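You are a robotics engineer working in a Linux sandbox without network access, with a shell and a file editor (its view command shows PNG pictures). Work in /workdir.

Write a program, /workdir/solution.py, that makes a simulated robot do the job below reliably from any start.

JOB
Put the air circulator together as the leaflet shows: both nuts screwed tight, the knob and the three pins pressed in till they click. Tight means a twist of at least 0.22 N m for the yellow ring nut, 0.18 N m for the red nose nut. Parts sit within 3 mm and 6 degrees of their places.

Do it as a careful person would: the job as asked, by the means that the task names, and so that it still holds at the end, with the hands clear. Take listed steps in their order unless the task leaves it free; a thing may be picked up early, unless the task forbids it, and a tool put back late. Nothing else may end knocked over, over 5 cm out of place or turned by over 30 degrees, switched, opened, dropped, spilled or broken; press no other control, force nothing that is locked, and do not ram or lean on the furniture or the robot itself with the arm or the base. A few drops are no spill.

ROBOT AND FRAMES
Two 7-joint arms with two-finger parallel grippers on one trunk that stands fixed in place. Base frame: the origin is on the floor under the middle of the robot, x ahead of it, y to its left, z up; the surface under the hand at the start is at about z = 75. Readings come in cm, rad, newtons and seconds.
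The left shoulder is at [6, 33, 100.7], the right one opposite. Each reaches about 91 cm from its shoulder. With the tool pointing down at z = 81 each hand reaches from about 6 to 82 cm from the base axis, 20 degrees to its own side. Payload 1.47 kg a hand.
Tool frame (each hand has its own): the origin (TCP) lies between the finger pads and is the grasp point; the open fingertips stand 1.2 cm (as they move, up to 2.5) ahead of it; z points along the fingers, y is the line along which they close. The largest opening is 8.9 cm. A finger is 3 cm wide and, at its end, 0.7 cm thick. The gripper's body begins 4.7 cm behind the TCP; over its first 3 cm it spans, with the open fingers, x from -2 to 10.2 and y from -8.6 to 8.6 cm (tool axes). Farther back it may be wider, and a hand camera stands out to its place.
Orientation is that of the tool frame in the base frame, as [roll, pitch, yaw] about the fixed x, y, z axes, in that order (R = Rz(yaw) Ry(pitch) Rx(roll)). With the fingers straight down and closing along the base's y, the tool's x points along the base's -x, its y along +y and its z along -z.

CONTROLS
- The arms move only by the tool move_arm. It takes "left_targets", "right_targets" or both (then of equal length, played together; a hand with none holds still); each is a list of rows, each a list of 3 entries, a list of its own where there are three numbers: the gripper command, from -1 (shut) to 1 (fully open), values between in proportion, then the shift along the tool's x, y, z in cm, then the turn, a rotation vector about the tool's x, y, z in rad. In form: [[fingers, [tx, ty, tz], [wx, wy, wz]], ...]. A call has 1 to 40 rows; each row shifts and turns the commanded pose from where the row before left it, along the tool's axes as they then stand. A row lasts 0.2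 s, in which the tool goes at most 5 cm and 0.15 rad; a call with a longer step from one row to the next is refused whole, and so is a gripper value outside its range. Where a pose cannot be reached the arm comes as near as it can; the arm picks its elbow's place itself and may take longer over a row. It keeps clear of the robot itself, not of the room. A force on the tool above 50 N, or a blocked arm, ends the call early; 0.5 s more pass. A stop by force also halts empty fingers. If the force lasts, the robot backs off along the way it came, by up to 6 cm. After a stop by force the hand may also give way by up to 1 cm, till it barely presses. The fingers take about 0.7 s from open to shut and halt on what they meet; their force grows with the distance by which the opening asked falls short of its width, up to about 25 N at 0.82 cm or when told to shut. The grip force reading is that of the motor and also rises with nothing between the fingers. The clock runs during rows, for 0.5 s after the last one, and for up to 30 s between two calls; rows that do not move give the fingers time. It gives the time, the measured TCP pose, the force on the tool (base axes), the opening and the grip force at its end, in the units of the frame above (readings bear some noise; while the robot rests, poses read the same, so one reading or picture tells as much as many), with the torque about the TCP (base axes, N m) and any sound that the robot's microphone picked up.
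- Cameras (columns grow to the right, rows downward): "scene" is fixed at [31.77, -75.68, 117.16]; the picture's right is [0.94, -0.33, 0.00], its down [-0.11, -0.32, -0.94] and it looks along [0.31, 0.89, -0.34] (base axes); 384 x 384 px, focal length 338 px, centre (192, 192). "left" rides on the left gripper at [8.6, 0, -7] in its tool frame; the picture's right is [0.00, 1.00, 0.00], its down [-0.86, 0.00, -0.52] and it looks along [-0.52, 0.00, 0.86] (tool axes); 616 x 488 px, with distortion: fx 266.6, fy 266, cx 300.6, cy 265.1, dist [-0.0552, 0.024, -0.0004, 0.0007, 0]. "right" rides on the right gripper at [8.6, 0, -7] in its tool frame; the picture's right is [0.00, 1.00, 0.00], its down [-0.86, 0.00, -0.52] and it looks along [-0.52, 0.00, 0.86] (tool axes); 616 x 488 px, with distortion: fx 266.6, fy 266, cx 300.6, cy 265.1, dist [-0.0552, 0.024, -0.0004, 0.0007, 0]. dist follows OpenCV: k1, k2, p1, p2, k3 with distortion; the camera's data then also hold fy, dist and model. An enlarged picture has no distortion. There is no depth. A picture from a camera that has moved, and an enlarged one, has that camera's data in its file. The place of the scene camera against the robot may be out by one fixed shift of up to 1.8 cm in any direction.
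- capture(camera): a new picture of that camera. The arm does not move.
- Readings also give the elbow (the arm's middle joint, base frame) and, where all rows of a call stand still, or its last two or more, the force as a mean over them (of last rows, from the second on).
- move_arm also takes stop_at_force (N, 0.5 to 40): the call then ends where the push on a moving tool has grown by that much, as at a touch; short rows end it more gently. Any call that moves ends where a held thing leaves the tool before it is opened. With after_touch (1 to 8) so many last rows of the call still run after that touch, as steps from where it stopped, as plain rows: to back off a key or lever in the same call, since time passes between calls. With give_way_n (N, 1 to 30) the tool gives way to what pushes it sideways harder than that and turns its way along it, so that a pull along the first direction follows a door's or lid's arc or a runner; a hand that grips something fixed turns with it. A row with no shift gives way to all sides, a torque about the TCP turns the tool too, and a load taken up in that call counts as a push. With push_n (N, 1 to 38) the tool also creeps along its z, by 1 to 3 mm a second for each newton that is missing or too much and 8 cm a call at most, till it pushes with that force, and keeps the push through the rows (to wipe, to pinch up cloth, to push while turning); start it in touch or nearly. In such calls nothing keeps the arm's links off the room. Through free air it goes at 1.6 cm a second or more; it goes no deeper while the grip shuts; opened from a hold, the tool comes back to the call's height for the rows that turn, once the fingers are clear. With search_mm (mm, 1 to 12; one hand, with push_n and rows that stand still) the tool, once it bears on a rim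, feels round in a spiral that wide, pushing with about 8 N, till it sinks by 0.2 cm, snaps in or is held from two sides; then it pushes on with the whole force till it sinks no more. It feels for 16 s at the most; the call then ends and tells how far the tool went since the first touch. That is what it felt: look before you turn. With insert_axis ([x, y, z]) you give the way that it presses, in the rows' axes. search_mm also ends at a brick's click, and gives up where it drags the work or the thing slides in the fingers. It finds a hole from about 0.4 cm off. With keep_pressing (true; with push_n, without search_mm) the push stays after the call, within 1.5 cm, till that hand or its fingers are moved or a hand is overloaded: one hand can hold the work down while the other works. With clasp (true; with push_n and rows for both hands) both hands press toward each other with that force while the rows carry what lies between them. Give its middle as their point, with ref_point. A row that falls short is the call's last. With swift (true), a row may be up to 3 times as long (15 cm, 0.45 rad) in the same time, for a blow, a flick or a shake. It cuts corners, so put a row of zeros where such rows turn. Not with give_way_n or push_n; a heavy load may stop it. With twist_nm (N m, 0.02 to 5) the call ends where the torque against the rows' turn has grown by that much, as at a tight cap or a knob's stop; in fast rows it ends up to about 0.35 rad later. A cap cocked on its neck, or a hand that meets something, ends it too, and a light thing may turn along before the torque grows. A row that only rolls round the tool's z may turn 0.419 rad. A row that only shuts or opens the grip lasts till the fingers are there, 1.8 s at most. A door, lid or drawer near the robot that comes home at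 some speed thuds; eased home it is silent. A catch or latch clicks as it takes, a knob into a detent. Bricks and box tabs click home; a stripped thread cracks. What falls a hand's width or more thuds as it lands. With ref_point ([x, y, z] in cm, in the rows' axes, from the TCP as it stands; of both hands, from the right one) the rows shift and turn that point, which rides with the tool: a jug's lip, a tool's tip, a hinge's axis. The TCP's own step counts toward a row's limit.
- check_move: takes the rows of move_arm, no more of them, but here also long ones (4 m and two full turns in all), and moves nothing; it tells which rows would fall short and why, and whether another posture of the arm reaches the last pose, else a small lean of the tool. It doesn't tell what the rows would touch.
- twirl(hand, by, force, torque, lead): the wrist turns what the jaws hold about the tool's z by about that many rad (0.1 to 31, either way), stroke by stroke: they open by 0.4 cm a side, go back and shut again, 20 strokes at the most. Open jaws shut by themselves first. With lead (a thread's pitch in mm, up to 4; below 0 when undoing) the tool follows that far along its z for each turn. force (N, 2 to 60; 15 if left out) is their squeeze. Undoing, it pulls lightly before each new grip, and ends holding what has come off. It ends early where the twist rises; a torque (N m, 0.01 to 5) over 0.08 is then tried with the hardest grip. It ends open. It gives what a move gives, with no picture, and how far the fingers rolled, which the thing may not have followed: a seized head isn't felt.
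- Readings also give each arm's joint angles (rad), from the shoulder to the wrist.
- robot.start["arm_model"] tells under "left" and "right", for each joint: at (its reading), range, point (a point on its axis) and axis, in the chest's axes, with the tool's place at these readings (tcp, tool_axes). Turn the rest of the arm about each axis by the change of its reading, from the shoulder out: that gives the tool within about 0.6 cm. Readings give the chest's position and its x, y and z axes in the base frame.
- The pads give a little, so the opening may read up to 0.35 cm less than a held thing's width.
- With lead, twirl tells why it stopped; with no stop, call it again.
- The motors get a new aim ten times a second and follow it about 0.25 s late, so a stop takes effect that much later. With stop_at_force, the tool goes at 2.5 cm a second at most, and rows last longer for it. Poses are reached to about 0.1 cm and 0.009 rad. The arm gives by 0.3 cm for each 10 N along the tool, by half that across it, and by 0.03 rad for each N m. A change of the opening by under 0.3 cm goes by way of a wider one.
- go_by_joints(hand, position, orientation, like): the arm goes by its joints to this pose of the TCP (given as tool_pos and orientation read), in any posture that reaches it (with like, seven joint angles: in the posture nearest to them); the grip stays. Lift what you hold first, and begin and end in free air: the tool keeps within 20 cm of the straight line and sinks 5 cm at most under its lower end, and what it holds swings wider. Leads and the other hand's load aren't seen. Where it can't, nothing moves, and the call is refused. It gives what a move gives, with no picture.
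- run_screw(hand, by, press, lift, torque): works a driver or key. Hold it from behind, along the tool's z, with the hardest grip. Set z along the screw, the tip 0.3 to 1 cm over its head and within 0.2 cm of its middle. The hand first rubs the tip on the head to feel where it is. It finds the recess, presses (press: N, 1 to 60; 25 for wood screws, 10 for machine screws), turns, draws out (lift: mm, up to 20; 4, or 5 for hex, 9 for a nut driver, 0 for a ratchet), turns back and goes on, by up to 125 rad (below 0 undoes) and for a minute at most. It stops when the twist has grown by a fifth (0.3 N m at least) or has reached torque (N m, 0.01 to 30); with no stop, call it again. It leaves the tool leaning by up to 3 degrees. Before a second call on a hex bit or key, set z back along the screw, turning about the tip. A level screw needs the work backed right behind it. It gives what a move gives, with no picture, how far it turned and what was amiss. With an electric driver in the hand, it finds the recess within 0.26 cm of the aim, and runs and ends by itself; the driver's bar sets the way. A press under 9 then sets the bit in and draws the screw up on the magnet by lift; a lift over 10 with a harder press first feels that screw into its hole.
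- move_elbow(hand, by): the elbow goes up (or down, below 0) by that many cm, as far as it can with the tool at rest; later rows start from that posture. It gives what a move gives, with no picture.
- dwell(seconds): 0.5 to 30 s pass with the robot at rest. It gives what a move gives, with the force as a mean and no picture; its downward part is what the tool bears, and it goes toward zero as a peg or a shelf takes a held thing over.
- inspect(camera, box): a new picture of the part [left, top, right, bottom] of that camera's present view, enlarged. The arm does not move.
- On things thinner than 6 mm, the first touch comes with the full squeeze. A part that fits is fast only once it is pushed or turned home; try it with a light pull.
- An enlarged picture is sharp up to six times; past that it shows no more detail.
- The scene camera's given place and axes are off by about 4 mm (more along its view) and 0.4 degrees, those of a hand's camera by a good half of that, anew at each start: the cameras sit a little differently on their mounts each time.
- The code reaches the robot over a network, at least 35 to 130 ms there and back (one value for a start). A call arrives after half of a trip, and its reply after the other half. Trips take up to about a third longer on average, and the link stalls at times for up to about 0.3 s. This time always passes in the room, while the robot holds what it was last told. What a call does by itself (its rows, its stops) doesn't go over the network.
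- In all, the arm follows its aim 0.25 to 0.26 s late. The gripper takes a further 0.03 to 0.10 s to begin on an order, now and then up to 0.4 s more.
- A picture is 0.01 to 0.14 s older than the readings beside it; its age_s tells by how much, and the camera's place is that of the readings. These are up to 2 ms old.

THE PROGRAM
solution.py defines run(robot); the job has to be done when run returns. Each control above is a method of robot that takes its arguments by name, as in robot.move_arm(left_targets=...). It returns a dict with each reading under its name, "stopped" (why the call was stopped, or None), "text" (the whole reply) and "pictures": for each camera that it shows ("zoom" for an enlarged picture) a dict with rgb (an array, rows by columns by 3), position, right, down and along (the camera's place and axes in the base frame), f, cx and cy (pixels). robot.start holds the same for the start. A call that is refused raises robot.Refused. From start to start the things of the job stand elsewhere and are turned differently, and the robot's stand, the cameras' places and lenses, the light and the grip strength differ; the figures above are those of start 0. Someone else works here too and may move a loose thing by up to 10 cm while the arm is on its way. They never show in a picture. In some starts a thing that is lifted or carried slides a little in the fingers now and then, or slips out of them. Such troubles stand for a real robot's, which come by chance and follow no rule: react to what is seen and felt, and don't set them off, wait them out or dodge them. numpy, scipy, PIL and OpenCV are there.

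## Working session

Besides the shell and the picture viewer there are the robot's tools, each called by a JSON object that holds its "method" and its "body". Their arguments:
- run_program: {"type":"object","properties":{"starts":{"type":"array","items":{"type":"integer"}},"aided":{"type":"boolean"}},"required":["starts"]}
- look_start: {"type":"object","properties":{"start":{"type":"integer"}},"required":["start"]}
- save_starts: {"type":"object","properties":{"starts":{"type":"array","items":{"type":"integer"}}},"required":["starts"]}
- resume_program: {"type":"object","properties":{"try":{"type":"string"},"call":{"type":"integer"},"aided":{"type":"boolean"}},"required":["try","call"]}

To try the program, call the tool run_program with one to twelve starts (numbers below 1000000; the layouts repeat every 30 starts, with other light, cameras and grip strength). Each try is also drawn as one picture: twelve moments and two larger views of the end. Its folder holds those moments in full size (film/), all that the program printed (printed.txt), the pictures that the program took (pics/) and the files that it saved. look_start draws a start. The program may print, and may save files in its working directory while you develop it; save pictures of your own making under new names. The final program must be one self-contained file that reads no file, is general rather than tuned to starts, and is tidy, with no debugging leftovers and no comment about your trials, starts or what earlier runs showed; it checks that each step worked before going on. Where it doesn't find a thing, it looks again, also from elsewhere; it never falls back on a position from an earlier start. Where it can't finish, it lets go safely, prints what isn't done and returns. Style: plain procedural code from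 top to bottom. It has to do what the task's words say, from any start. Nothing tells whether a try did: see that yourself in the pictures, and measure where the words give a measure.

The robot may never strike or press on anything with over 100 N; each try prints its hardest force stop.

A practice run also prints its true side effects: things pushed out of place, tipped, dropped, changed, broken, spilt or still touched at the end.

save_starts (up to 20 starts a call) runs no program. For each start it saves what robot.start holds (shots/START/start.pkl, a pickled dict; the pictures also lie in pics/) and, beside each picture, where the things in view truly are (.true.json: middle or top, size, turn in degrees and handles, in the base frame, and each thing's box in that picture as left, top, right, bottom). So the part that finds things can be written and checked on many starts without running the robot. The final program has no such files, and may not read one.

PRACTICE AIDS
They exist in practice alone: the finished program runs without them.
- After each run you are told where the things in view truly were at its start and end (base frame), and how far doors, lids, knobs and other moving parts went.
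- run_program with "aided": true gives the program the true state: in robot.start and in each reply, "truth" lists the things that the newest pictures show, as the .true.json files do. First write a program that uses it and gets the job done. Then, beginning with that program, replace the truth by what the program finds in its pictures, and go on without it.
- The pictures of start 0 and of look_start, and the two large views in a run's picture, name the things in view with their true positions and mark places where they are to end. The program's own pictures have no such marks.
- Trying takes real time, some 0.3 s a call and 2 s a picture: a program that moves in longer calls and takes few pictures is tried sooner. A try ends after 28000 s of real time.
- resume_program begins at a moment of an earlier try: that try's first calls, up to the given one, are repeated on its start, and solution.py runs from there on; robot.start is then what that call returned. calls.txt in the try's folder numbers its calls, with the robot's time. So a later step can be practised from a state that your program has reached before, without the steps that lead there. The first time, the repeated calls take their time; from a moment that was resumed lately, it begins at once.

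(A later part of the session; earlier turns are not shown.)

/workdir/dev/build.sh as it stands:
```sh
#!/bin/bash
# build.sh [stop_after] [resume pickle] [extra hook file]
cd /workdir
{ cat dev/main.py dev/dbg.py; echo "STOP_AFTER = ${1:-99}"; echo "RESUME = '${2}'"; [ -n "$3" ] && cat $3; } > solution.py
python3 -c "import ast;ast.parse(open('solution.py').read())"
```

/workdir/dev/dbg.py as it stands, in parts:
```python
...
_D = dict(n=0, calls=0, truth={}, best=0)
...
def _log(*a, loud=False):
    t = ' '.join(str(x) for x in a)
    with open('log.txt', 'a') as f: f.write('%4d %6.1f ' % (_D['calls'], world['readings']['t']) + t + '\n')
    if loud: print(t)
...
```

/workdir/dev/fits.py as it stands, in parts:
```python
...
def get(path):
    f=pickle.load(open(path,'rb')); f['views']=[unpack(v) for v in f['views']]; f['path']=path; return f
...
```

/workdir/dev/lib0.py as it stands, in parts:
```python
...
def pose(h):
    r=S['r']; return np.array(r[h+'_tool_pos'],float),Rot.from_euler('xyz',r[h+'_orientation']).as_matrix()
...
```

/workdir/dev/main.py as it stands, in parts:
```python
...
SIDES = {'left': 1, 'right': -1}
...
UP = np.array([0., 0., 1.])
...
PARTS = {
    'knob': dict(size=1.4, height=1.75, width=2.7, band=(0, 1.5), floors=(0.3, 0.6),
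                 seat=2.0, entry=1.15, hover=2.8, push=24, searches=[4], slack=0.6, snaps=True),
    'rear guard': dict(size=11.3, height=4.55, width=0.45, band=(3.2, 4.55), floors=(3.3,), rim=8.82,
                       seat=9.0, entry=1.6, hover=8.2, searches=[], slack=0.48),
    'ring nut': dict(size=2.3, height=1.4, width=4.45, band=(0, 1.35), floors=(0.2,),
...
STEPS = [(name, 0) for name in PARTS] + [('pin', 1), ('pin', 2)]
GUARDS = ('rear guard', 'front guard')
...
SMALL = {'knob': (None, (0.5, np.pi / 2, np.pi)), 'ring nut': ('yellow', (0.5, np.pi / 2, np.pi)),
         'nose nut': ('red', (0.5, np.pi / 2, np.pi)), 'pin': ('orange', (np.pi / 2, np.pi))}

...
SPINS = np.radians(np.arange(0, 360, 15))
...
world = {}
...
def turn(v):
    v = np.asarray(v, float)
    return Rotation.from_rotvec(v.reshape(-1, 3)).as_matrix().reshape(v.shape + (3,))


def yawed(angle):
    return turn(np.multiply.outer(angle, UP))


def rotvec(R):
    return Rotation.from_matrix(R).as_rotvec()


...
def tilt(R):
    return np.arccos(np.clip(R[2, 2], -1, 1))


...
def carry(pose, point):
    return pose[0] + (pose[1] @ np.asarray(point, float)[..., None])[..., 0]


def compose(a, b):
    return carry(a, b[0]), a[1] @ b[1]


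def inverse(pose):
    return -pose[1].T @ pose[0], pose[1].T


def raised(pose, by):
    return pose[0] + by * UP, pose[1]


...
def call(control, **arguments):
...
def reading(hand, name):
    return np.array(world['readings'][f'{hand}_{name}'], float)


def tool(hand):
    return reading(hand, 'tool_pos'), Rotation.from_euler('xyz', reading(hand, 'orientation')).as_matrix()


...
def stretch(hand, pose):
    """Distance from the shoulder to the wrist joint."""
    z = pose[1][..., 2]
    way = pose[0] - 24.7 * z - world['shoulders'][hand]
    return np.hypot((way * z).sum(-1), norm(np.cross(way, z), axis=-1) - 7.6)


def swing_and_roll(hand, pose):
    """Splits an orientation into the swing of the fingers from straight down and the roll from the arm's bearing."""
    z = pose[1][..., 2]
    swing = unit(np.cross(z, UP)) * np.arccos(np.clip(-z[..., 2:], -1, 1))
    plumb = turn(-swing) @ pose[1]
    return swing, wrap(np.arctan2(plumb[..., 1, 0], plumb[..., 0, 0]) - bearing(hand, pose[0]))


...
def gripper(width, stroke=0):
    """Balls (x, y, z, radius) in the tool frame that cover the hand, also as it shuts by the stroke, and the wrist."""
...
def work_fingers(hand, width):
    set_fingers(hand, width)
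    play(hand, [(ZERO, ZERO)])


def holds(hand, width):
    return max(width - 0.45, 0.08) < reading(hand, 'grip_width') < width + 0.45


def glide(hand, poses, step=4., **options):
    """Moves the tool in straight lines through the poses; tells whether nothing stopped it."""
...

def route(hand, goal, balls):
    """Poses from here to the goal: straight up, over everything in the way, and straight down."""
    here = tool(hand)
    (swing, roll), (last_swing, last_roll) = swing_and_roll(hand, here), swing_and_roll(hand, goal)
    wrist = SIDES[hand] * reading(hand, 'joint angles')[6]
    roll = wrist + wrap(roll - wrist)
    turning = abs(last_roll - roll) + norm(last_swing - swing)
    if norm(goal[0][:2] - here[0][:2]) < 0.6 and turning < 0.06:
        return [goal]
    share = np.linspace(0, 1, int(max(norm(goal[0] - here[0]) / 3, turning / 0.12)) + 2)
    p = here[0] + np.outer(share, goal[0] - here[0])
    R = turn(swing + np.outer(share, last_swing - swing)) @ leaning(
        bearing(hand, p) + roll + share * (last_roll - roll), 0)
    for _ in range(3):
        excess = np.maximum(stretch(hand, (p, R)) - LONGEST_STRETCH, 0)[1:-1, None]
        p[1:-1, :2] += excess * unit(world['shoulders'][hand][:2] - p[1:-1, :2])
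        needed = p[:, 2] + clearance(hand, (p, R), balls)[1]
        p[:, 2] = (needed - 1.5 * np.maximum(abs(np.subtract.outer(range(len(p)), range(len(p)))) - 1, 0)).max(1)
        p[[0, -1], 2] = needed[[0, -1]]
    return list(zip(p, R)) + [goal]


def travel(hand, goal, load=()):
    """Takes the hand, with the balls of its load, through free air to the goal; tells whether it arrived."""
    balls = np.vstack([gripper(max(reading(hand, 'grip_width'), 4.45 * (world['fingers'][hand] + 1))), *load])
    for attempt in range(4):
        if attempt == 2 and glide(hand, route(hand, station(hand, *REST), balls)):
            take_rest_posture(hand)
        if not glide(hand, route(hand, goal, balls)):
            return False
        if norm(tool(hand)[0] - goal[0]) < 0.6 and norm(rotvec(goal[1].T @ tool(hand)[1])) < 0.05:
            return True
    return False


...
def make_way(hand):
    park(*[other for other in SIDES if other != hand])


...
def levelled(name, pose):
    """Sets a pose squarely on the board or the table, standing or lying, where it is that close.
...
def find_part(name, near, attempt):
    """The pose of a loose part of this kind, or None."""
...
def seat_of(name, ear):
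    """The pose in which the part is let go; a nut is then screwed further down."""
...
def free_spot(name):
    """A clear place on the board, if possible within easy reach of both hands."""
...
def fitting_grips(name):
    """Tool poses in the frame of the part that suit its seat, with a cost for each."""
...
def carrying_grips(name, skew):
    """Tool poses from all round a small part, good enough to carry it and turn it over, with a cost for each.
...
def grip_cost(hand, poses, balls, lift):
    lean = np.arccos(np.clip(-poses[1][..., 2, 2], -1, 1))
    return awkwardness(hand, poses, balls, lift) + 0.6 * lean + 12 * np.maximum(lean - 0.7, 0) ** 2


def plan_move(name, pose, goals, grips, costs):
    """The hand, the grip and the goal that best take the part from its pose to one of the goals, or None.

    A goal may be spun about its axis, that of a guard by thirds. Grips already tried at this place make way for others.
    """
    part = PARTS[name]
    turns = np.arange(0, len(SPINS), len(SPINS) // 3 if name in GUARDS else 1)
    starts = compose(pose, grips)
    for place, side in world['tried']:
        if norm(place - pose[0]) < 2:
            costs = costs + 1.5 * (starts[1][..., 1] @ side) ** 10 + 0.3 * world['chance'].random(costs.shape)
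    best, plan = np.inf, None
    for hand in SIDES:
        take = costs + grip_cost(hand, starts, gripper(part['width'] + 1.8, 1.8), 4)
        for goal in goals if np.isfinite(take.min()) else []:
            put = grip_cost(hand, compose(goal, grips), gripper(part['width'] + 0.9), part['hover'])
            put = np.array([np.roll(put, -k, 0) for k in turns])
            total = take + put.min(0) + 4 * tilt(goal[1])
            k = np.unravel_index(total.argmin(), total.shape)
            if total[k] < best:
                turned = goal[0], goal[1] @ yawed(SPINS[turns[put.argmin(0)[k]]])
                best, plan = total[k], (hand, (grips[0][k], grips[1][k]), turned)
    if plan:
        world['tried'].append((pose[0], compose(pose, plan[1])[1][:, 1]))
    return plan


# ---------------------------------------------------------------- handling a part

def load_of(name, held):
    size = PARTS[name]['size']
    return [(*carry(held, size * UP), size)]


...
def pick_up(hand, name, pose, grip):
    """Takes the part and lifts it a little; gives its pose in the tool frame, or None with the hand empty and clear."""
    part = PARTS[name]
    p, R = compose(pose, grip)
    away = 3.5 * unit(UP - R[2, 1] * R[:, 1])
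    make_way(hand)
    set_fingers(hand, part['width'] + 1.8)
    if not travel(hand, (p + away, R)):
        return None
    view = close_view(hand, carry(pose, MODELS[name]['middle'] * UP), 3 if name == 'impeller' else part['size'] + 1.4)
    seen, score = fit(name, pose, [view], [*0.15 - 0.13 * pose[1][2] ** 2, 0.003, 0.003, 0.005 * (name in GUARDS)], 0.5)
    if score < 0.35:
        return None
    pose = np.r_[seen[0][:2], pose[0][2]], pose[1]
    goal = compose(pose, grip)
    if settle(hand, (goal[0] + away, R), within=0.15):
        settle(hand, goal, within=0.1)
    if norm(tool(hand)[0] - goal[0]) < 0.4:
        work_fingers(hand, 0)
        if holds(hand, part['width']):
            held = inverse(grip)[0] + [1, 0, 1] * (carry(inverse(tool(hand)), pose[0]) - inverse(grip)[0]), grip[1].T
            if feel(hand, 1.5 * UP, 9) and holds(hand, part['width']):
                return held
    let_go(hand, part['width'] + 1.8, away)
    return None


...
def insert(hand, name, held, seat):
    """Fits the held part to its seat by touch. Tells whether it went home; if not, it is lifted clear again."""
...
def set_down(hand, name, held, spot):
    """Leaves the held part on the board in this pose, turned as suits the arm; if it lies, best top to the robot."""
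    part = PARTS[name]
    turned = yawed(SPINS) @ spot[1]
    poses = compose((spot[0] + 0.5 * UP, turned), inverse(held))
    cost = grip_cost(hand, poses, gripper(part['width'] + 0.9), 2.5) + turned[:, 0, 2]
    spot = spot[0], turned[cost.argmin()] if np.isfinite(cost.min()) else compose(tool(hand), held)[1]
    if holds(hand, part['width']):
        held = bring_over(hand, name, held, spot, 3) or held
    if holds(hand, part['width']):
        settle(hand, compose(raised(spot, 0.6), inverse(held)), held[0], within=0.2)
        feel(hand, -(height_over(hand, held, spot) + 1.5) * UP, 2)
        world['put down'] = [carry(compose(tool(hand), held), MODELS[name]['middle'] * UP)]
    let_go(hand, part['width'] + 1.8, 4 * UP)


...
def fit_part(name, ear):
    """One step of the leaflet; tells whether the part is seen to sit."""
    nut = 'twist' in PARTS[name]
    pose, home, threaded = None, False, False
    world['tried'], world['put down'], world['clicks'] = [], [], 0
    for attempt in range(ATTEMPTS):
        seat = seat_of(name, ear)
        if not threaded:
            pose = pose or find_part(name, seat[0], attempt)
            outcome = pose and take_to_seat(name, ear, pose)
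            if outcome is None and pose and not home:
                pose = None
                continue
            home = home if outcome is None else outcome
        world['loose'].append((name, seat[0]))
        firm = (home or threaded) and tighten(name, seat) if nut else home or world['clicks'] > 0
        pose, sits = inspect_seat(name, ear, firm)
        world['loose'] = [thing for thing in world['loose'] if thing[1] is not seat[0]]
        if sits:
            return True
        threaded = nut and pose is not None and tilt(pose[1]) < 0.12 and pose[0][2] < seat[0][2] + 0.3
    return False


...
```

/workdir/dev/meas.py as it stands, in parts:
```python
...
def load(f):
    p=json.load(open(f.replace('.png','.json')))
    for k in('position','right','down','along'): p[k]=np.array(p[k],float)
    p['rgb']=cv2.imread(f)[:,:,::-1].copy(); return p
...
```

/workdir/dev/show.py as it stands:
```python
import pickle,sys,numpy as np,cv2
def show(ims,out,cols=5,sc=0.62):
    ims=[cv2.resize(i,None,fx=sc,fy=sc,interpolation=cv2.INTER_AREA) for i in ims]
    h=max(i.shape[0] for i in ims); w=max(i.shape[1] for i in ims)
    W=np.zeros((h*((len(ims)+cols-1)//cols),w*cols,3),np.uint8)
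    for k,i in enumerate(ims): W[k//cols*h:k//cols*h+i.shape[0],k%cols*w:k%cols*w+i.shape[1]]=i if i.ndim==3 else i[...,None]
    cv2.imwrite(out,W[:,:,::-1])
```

```bash
cd /workdir; cp dev/main.py dev/main_031.py; python3 - <<'EOF'
s=open('dev/main.py').read()
def rep(a,b):
    global s
    assert s.count(a)==1,(s.count(a),a)
    s=s.replace(a,b)
rep("""'pin': ('orange', (np.pi / 2, np.pi))}""","""'pin': ('orange', (np.pi / 2, 2.1, np.pi))}""")
rep('''def route(hand, goal, balls):
    """Poses from here to the goal: straight up, over everything in the way, and straight down."""
    here = tool(hand)
''','''def route(hand, goal, balls, start=None):
    """Poses from here, or from the start, to the goal: straight up, over everything in the way, and straight down."""
    here = start or tool(hand)
''')
rep("""    wrist = SIDES[hand] * reading(hand, 'joint angles')[6]
    roll = wrist""","""    wrist = roll if start else SIDES[hand] * reading(hand, 'joint angles')[6]
    roll = wrist""")
rep('''def travel(hand, goal, load=()):
''','''def reachable(hand, goals, balls):
    """Asks the robot whether its joints can follow the routes to one or two goals in a row."""
    poses = [tool(hand)]
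    for start, goal in zip([None, *goals], goals):
        leg = route(hand, goal, balls, start)
        poses += [leg[k] for k in np.linspace(0, len(leg) - 1, min(len(leg), 20)).round().astype(int)]
    rows = [[world['fingers'][hand], (R.T @ (q - p)).tolist(), rotvec(R.T @ Q).tolist()]
            for (p, R), (q, Q) in zip(poses, poses[1:])]
    return 'every row is in reach' in call('check_move', **{hand + '_targets': rows}).get('text', '')


def travel(hand, goal, load=()):
''')
a=s.index('def plan_move('); b=s.index('# ---------------------------------------------------------------- handling a part')
s=s[:a]+'''def plan_moves(name, pose, goals, grips, costs):
    """The ways (hand, grip, goal) of taking the part from its pose to one of the goals, the best first.

    A goal may be spun about its axis, that of a guard by thirds. Grips already tried at this place make way for others.
    """
    part = PARTS[name]
    turns = np.arange(0, len(SPINS), len(SPINS) // 3 if name in GUARDS else 1)
    starts = compose(pose, grips)
    for place, side in world['tried']:
        if norm(place - pose[0]) < 2:
            costs = costs + 1.5 * (starts[1][..., 1] @ side) ** 10 + 0.3 * world['chance'].random(costs.shape)
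    plans = []
    for hand in SIDES:
        take = costs + grip_cost(hand, starts, gripper(part['width'] + 1.8, 1.8), 4)
        for goal in goals if np.isfinite(take.min()) else []:
            put = grip_cost(hand, compose(goal, grips), gripper(part['width'] + 0.9), part['hover'])
            for spin in turns:
                total = take + np.roll(put, -spin, 0) + tilt(goal[1]) * (3.5 + tilt(goal[1]))
                turned = goal[0], goal[1] @ yawed(SPINS[spin])
                plans += [(total[k], (hand, (grips[0][k], grips[1][k]), turned))
                          for k in enumerate(total.argmin(1)) if np.isfinite(total[k])]
    return [plan for _, plan in sorted(plans, key=lambda entry: entry[0])]


def plan_move(name, pose, goals, grips, costs):
    """The best way of taking the part to one of the goals, if possible one that the joints follow at once, or None."""
    part = PARTS[name]
    plans = plan_moves(name, pose, goals, grips, costs)
    if not plans:
        return None
    refused = []
    for hand, grip, goal in plans:
        ends = [compose(pose, grip), compose(goal, grip)]
        turning = np.array([R for _, R in ends])
        if len(refused) < 12 and all(other != hand or norm(turning - turned) > 0.9 for other, turned in refused):
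            make_way(hand)
            if reachable(hand, ends, gripper(part['width'] + 1.8)):
                break
            refused.append((hand, turning))
    else:
        hand, grip, goal = plans[0]
    world['tried'].append((pose[0], compose(pose, grip)[1][:, 1]))
    return hand, grip, goal


'''+s[b:]
rep("""    spot = spot[0], turned[cost.argmin()] if np.isfinite(cost.min()) else compose(tool(hand), held)[1]
    if holds(hand, part['width']):
        held""","""    if holds(hand, part['width']):
        spins = [k for k in np.argsort(cost) if np.isfinite(cost[k])]
        spot = spot[0], next((turned[k] for k in spins if reachable(hand, [(poses[0][k], poses[1][k])], balls)),
                             turned[spins[0]] if spins else compose(tool(hand), held)[1])
        held""")
rep("""    cost = grip_cost(hand, poses, gripper(part['width'] + 0.9), 2.5) + turned[:, 0, 2]
""","""    balls = gripper(part['width'] + 0.9)
    cost = grip_cost(hand, poses, balls, 2.5) + turned[:, 0, 2]
""")
open('dev/main.py','w').write(s)
EOF
cat dev/offline.py | head -40; cat /tmp/t5.py; ls runs/031_start49/*.pkl
```

```text
import sys; sys.path.insert(0,'/workdir/dev')
import numpy as np, pickle, time, cv2
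import main as m
from main import world
from show import show
np.set_printoptions(precision=2,suppress=True,linewidth=200)
RUNS=['018_start%d'%s for s in(0,7,13,14)]+['017_start%d'%s for s in(1,6,9,12)]
KEY={'speed knob':'knob','nose':'nose nut','ring nut':'ring nut','push pin':'pin','impeller':'impeller','rear':'rear guard','black front':'front guard','circulator base':'base'}
def truepose(t):
    k=[v for n,v in KEY.items() if n in t['name']]
    if not k or 'foot_top_z' not in t: return None,None
    k=k[0]; a=np.radians(t['yaw']+90); off={'rear guard':1.1,'front guard':1.1,'impeller':.45,'base':-2.4}.get(k,0)
    return k,(np.array([t['centre'][0]-off*np.cos(a),t['centre'][1]-off*np.sin(a),t['foot_top_z'][0]]),m.yawed(a))
def reset():
    world.clear(); world.update({'chance':np.random.default_rng(0),'shoulders':{'left':np.array([6,33,100.7]),'right':np.array([6,-33,100.7])},
      'fingers':dict.fromkeys(m.SIDES,1.),'mount error':dict.fromkeys(m.SIDES,(m.ZERO,m.UPRIGHT)),'cameras':{},'green':{},'level':75.9,'loose':[],'fitted':[],'to do':list(m.STEPS),'readings':{}})
def view(p):
    h=p['hand']; world['readings'].update({h+'_tool_pos':p['tool'][0],h+'_orientation':m.Rotation.from_matrix(p['tool'][1]).as_euler('xyz'),h+'_grip_width':p['w']})
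    v=m.make_view(h,p); v['tag']=p['tag']; v['full']='dist' in p; return v
def load(d):
    reset(); L,T=pickle.load(open(f'/workdir/runs/{d}/log.pkl','rb')); S=[]
    for h in m.SIDES:
        W=[p for p in L if p['hand']==h and p['tag'] in('survey','park')]; W=[view(W[i]) for i in(1,3,0)]
        m.calibrate(h,W); S+=W
    return S,L,[truepose(t)+(t,) for t in T if truepose(t)[0]]
def draw(v,name,pose,gamma=.7):
    im=(255*(v['rgb']/255)**gamma).astype(np.uint8); im[v['hidden']>0]//=2
    for u in m.project(v,m.outline(m.MODELS[name],pose,v)[:,:3]): cv2.circle(im,tuple(int(x) for x in np.round(u*16)),16,(255,0,255),-1,cv2.LINE_AA,4)
    return im
if __name__=='__main__':
    ims=[]
    PAL=np.array([(60,140,80),(150,100,60),(240,200,120),(200,190,170),(255,255,255),(0,0,0),(0,80,255),(255,0,0),(255,130,0),(255,255,0)])
    for d in RUNS:
        S,L,T=load(d); t0=time.time()
        m.chart_room(S); b=m.chart_base(S); world['base']=b; tb=[p for k,p,_ in T if k=='base'][0]
        print(d,world['mount error']['left'],world['mount error']['right'],'base',b[0]-tb[0],round(np.degrees(m.heading(b[1]))))
        for views in ([S] if d[2]=='7' else [S,S[2::3]]):
            pl=m.chart_parts(views); o='   '
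            for k,ps in pl.items():
                tr=[p[0] for n,p,_ in T if n==k]
import sys; sys.path.insert(0,'/workdir/dev')
from fits import *
w=pickle.load(open(sorted(glob.glob('/workdir/runs/%s/world_*'%sys.argv[1]),key=lambda s:int(s.split('_')[-1][:-4]))[-1],'rb')); world.update(w); world['loose']=[]; world['tried']=[]
b=world['base'][0]; print(b)
G=[m.carrying_grips('pin',k)[0] for k in (0,.3,-.3,.6,-.6)]; part=m.PARTS['pin']
def ok(pose):
    return any(np.isfinite(m.grip_cost(h,m.compose(pose,g),m.gripper(part['width']+1.8,1.8),4)).any() for g in G for h in m.SIDES)
t=time.time()
print('az   ',' '.join('%4d'%a for a in range(0,360,30)))
for r in (10.8,11.5,12.5,14,17):
  o=''
  for az in range(0,360,30):
    xy=b[:2]+r*np.array([np.cos(np.radians(az)),np.sin(np.radians(az))])
    inv=ok((np.r_[xy,78.5],m.turn([0,np.pi,0])))
    n=0
    for a in range(0,180,45):
        R=m.yawed(np.radians(a+az))@m.turn([0,np.pi/2,0]); n+=ok((np.r_[xy,76.69]-1.75*R[:,2],R))
    o+='  %s/%d'%('I' if inv else '-',n)
  print('%5.1f'%r,o,flush=True)
print(time.time()-t)
runs/031_start49/world_119.pkl
runs/031_start49/world_150.pkl
runs/031_start49/world_18.pkl
runs/031_start49/world_191.pkl
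runs/031_start49/world_223.pkl
runs/031_start49/world_262.pkl
runs/031_start49/world_318.pkl
runs/031_start49/world_47.pkl
runs/031_start49/world_79.pkl
```

```bash
cd /workdir; cat > /tmp/t9.py <<'EOF'
import sys; sys.path.insert(0,'/workdir/dev')
from fits import *
from main import *
w=pickle.load(open('/workdir/runs/%s'%sys.argv[1],'rb')); world.update(w); world['tried']=[]; world['loose']=[]
def goals_of(name):
    part=PARTS[name]; goals=[free_spot(name)]
    for lean in SMALL[name][1]:
        height = part['size'] * np.sin(lean) + max(-part['height'] * np.cos(lean), 0) + 0.4
        goals += [(goals[0][0] + height * UP, yawed(azimuth) @ turn([0, lean, 0])) for azimuth in SPINS[::4]]
    return goals
def desc(pose,pl):
    h,g,goal=pl; a,b=compose(pose,g),compose(goal,g)
    return '%s lean %2.0f>%2.0f roll %4.1f>%4.1f str %.0f>%.0f tilt %3.0f'%(h[0],np.degrees(tilt(-a[1])),np.degrees(tilt(-b[1])),swing_and_roll(h,a)[1],swing_and_roll(h,b)[1],stretch(h,a),stretch(h,b),np.degrees(tilt(goal[1])))
for name in sys.argv[2:]:
    part=PARTS[name]; spot=free_spot(name)[0]; print(name,spot); band=np.mean(part['band'])
    for lean,az in [(np.pi,0)]+[(np.pi/2,a) for a in range(0,360,30)]:
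        R=yawed(np.radians(az))@turn([0,lean,0]); pose=levelled(name,(spot+(part['width']/2 if lean<2 else part['height']-band)*UP-band*R[:,2],R))
        t=time.time(); pl=plan_moves(name,pose,goals_of(name),*carrying_grips(name,0))
        o='  %3.0f top to %3d: %s (%d, %.0fs)'%(np.degrees(lean),az,desc(pose,pl[0]) if pl else None,len(pl),time.time()-t)
        if name=='pin' and lean<2:
            for ear in range(3):
                q=plan_moves(name,pose,[seat_of(name,ear)],*fitting_grips(name)); o+=' | '+(desc(pose,q[0])[:28] if q else '-')
        print(o,flush=True)
EOF
(python3 /tmp/t9.py 031_start49/world_318.pkl pin > /tmp/o1 & python3 /tmp/t9.py 031_start49/world_18.pkl knob 'nose nut' > /tmp/o2; wait); cat /tmp/o1 /tmp/o2
```

```text
pin [ 46.5  -11.25  75.9 ]
  180 top to   0: l lean  5>55 roll  0.0>-0.2 str 55>38 tilt 120 (5393, 5s)
   90 top to   0: l lean  5> 5 roll -2.3>-0.2 str 51>53 tilt  90 (112, 6s) | - | - | -
   90 top to  30: l lean  5> 5 roll -1.8>-0.2 str 52>53 tilt  90 (112, 5s) | - | - | -
   90 top to  60: l lean  5> 5 roll -1.3>-0.2 str 53>53 tilt  90 (110, 5s) | - | - | -
   90 top to  90: l lean  5> 5 roll -0.7>-0.2 str 54>53 tilt  90 (134, 6s) | l lean 45>45 roll -0.8> 2.2  | - | l lean 45>45 roll -0.8>-1.6 
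   90 top to 120: l lean 55>35 roll -0.2>-1.5 str 37>55 tilt   0 (126, 6s) | l lean 45>45 roll -0.2> 2.2  | - | l lean 45>45 roll -0.2>-1.6 
   90 top to 150: l lean 55>35 roll  0.3>-1.5 str 37>55 tilt   0 (126, 5s) | l lean 45>45 roll  0.3> 2.2  | - | r lean 44>46 roll  2.1> 0.6 
   90 top to 180: r lean 55>35 roll -0.5> 1.6 str 25>41 tilt   0 (106, 5s) | l lean 44>46 roll -2.3>-0.6  | - | l lean 45>45 roll  0.8>-1.6 
   90 top to 210: r lean 55>35 roll  0.0> 1.6 str 24>41 tilt   0 (104, 5s) | l lean 44>46 roll -1.8>-0.6  | - | l lean 44>46 roll -1.8> 1.5 
   90 top to 240: r lean 55>35 roll  0.6> 1.6 str 25>41 tilt   0 (106, 5s) | r lean 45>45 roll  0.6> 1.6  | - | r lean 45>45 roll  0.6>-2.3 
   90 top to 270: r lean 55>35 roll  1.1> 1.6 str 34>41 tilt   0 (145, 5s) | r lean 45>45 roll  1.1> 1.6  | - | r lean 45>45 roll  1.1>-2.3 
   90 top to 300: r lean 55>35 roll  1.6> 1.6 str 45>41 tilt   0 (123, 5s) | r lean 45>45 roll  1.6> 1.6  | - | r lean 45>45 roll  1.6>-2.3 
   90 top to 330: r lean 55>35 roll  2.1> 1.6 str 54>41 tilt   0 (123, 5s) | r lean 45>45 roll  2.1> 1.6  | - | r lean 45>45 roll  2.1>-2.3 
knob [ 47.   -11.75  75.9 ]
  180 top to   0: l lean 45>45 roll -1.8>-0.2 str 52>38 tilt  90 (4543, 3s)
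   90 top to   0: r lean 15>46 roll -0.5>-0.5 str 46>26 tilt  29 (857, 3s)
   90 top to  30: l lean 25>36 roll -1.8>-1.3 str 57>60 tilt  29 (945, 3s)
   90 top to  60: r lean 15>46 roll  0.6>-0.5 str 45>26 tilt  29 (906, 3s)
   90 top to  90: r lean 15>46 roll  1.1>-0.5 str 43>26 tilt  29 (1093, 3s)
   90 top to 120: l lean 45>16 roll -0.2> 0.8 str 38>59 tilt  29 (949, 3s)
   90 top to 150: r lean 45>16 roll -1.0>-0.5 str 32>46 tilt  29 (951, 3s)
   90 top to 180: r lean 45>16 roll -0.5>-0.5 str 26>46 tilt  29 (679, 3s)
   90 top to 210: r lean 45>16 roll  0.0>-0.5 str 24>46 tilt  29 (553, 3s)
   90 top to 240: r lean 45>16 roll  0.6>-0.5 str 26>46 tilt  29 (684, 3s)
   90 top to 270: r lean 45>16 roll  1.1>-0.5 str 34>46 tilt  29 (750, 3s)
   90 top to 300: r lean 15>46 roll -1.5>-0.5 str 40>26 tilt  29 (1099, 3s)
   90 top to 330: r lean 15>46 roll -1.0>-0.5 str 43>26 tilt  29 (1103, 3s)
nose nut [ 47.   -11.75  75.9 ]
  180 top to   0: r lean 55>35 roll  0.0>-0.5 str 24>54 tilt  90 (4743, 3s)
   90 top to   0: r lean 25>36 roll -0.5>-0.5 str 50>27 tilt  29 (931, 3s)
   90 top to  30: l lean 25>36 roll -1.8>-1.3 str 57>60 tilt  29 (987, 3s)
   90 top to  60: r lean 15>46 roll  0.6>-0.5 str 45>26 tilt  29 (1017, 3s)
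   90 top to  90: r lean 15>46 roll  1.1>-0.5 str 43>26 tilt  29 (1143, 3s)
   90 top to 120: l lean 45>16 roll -0.2> 0.8 str 38>59 tilt  29 (989, 3s)
   90 top to 150: r lean 45>16 roll -1.0>-0.5 str 32>46 tilt  29 (989, 3s)
   90 top to 180: r lean 45>16 roll -0.5>-0.5 str 26>46 tilt  29 (709, 3s)
   90 top to 210: r lean 45>16 roll  0.0>-0.5 str 24>46 tilt  29 (567, 3s)
   90 top to 240: r lean 45>16 roll  0.6>-0.5 str 26>46 tilt  29 (751, 3s)
   90 top to 270: r lean 45>16 roll  1.1>-0.5 str 34>46 tilt  29 (920, 3s)
   90 top to 300: r lean 25>36 roll -1.5>-0.5 str 40>27 tilt  29 (1136, 3s)
   90 top to 330: r lean 25>36 roll -1.0>-0.5 str 46>27 tilt  29 (1148, 3s)
```

```bash
cd /workdir; python3 - <<'EOF'
s=open('dev/main.py').read()
def rep(a,b):
    global s
    assert s.count(a)==1,(s.count(a),a)
    s=s.replace(a,b)
rep("""        if len(refused) < 12 and all(other != hand or norm(turning - turned) > 0.9 for other, turned in refused):
""","""        if len(refused) < 12 and all(other != hand or norm(turning - failed) > 0.9 for other, failed in refused):
""")
rep("""            pose = pose or find_part(name, seat[0], attempt)
""","""            pose = pose or find_part(name, seat[0], attempt)
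            if pose and tilt(pose[1]) > 0.6 and world['to do'] == STEPS[-2:]:
                # A pin that has fallen over is easier to bring to a near ear, so the far one waits.
                world['to do'].reverse()
                name, ear = world['to do'][0]
                seat = seat_of(name, ear)
""")
open('dev/main.py','w').write(s)
EOF
cat > dev/hook_drop3.py <<'EOF'

_RNG = np.random.default_rng(int(os.getcwd().split('start')[-1]))
ATTEMPTS = 8
_bring = bring_over
def bring_over(hand, name, held, seat, hover):
    key = 'dropped%d' % len(world['to do'])
    if name != 'pin' or _D.get(key) or seat[0][2] < 85:
        return _bring(hand, name, held, seat, hover)
    _D[key] = 1
    goal = compose(raised(seat, hover), inverse(held))
    poses = route(hand, goal, np.vstack([gripper(reading(hand, 'grip_width')), *load_of(name, held)]))
    glide(hand, poses[:int(_RNG.uniform(0.3, 0.95) * len(poses)) + 1])
    _log('HOOK DROP', name, carry(tool(hand), held[0]), seat[0])
    work_fingers(hand, PARTS[name]['width'] + 1.8); call('dwell', seconds=1)
    return None
_reachable = reachable
def reachable(hand, goals, balls):
    r = _reachable(hand, goals, balls)
    if not r: _log('  UNREACHABLE', hand, *['%s roll %.1f lean %.0f' % (g[0], swing_and_roll(hand, g)[1], np.degrees(tilt(-g[1]))) for g in goals], _D['text'][:150].replace('\n', ' '))
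    return r
_call2 = call
def call(control, **k):
    r = _call2(control, **k); _D['text'] = r.get('text') or r['stopped']; return r
_fit_part2 = fit_part
def fit_part(name, ear):
    r = _fit_part2(name, ear)
    if not r and name == 'pin' and len(world['to do']) > 1: _log('GAVE UP', loud=True)
    return r
EOF
awk 'length>120{print FILENAME": "FNR}' dev/main.py; dev/build.sh 99 '' dev/hook_drop3.py
```

```text
(no output)
```

```bash
cd /workdir; dev/build.sh 1 '' dev/hook_drop3.py
```

```text
(no output)
```

{"method": "run_program", "body": {"starts": [61], "aided": true}}

```text
start 61: the program ran to its end; ended at 94 s after 50 calls; force stops 0; side effects: none; picture: runs/034_start61/film.png
truly, at the start (base frame, cm): air circulator base middle [64.6, 6.0, 83.6], turned -90.0 degrees; white rear guard middle [72.5, 36.0, 78.2], turned -90.0 degrees; blue impeller middle [55.8, 25.0, 77.4], turned -90.0 degrees; black front guard middle [69.2, -23.2, 78.6], turned -86.0 degrees; grey speed knob middle [49.6, -35.7, 76.8], turned 95.0 degrees; yellow ring nut middle [45.4, 39.2, 76.6], turned -124.0 degrees; red nose nut middle [61.6, -39.3, 76.4], turned 169.0 degrees; orange push pin middle [63.0, -7.9, 77.2], turned -137.0 degrees; orange push pin middle [50.0, -5.0, 77.2], turned 79.0 degrees; orange push pin middle [49.0, -9.3, 77.2], turned -54.0 degrees; green work board middle [64.0, 6.0, 76.0], turned -90.0 degrees
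truly, at the end (base frame, cm): air circulator base middle [64.6, 6.0, 83.6], turned -90.0 degrees; white rear guard middle [72.5, 36.0, 78.2], turned -90.0 degrees; blue impeller middle [55.8, 25.0, 77.4], turned -90.0 degrees; black front guard middle [69.2, -23.2, 78.6], turned -86.0 degrees; grey speed knob middle [54.8, 6.0, 78.8], turned 108.0 degrees; yellow ring nut middle [45.4, 39.2, 76.6], turned -124.0 degrees; red nose nut middle [61.6, -39.3, 76.4], turned 169.0 degrees; orange push pin middle [63.0, -7.9, 77.2], turned -137.0 degrees; orange push pin middle [50.0, -5.0, 77.2], turned 79.0 degrees; orange push pin middle [49.0, -9.3, 77.2], turned -54.0 degrees; base tier left door middle [59.4, 53.1, 87.1], turned to 0.0 degrees (shut 0.0, open 150.0); base tier left snap bead middle [47.1, 73.3, 96.7], slid to 0.0 (shut 0.0, open 0.4); base tier front snap bead middle [70.3, 53.3, 96.7], slid to 0.0 (shut 0.0, open 0.4); base tier left side panel middle [47.0, 73.3, 87.2], turned to 90.0 degrees (shut 0.0, open 90.0); base tier door frame middle [70.3, 53.1, 84.6], turned to 90.0 degrees (shut 0.0, open 90.0)
truly, parts that move: base tier left door turns from 0 (shut) to 150 (open) degrees: 0 at the start, 0 to 0 on the way, 0 at the end; base tier left side panel turns from 0 (shut) to 90 (open) degrees: 90 at the start, 90 to 90 on the way, 90 at the end; base tier door frame turns from 0 (shut) to 90 (open) degrees: 90 at the start, 90 to 90 on the way, 90 at the end; base tier right door turns from 0 (shut) to 150 (open) degrees: 0 at the start, 0 to 0 on the way, 0 at the end; base tier front snap bead slides from 0 (shut) to 4 (open) mm: 0 at the start, 0 to 0 on the way, 0 at the end; base tier left snap bead slides from 0 (shut) to 4 (open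) mm: 0 at the start, 0 to 0 on the way, 0 at the end
Not fitted: rear guard, ring nut, impeller, nose nut, front guard, pin, pin, pin
```

```bash
cd /workdir; W=200 dev/lg 034_start61 | grep -v "fit#\|chart" | head -40
```

```text
 14 18.9 fingers [0.24 -0.12 0.] 0.96
 14 18.9 fingers [0.32 -0.08 -0.35] 0.96
 18 29.5 ===== knob 0
 26 43.8 plan knob R+0 grip [0.26 0.15 3.11] roll 0.6>0.1 stretch 36>55 
 31 51.0 < pick_up [0.24 -0. 3.13]
 36 58.5 move_ r 6 stop=3 [54.65 5.93 81.86] F [-0.7 -0.8 0.6] w 2.63 J1.1,0.8,-0.6,1.5,0.5,1.0,-0.4 STOP4: TOUCH
 37 61.1 move_ r 5 push=24 sear=4 [54.66 5.84 80.99] F [0.8 -0.8 -0.7] w 2.63 J1.1,0.8,-0.6,1.5,0.5,1.0,-0.4 STOP5: it sank and bears again, or is held from two sides the right went: [0.0, -0.11, -0.8
 37 61.1 < insert True
 48 83.5 < inspect_seat ([54.8 6.1 77.96], True)
 48 83.5 ===== knob ok R+0 
 48 83.5 > draw_fan_nearer
 48 83.5 < draw_fan_nearer True
```

```bash
cd /workdir; dev/build.sh 99 '' dev/hook_drop3.py
```

```text
(no output)
```

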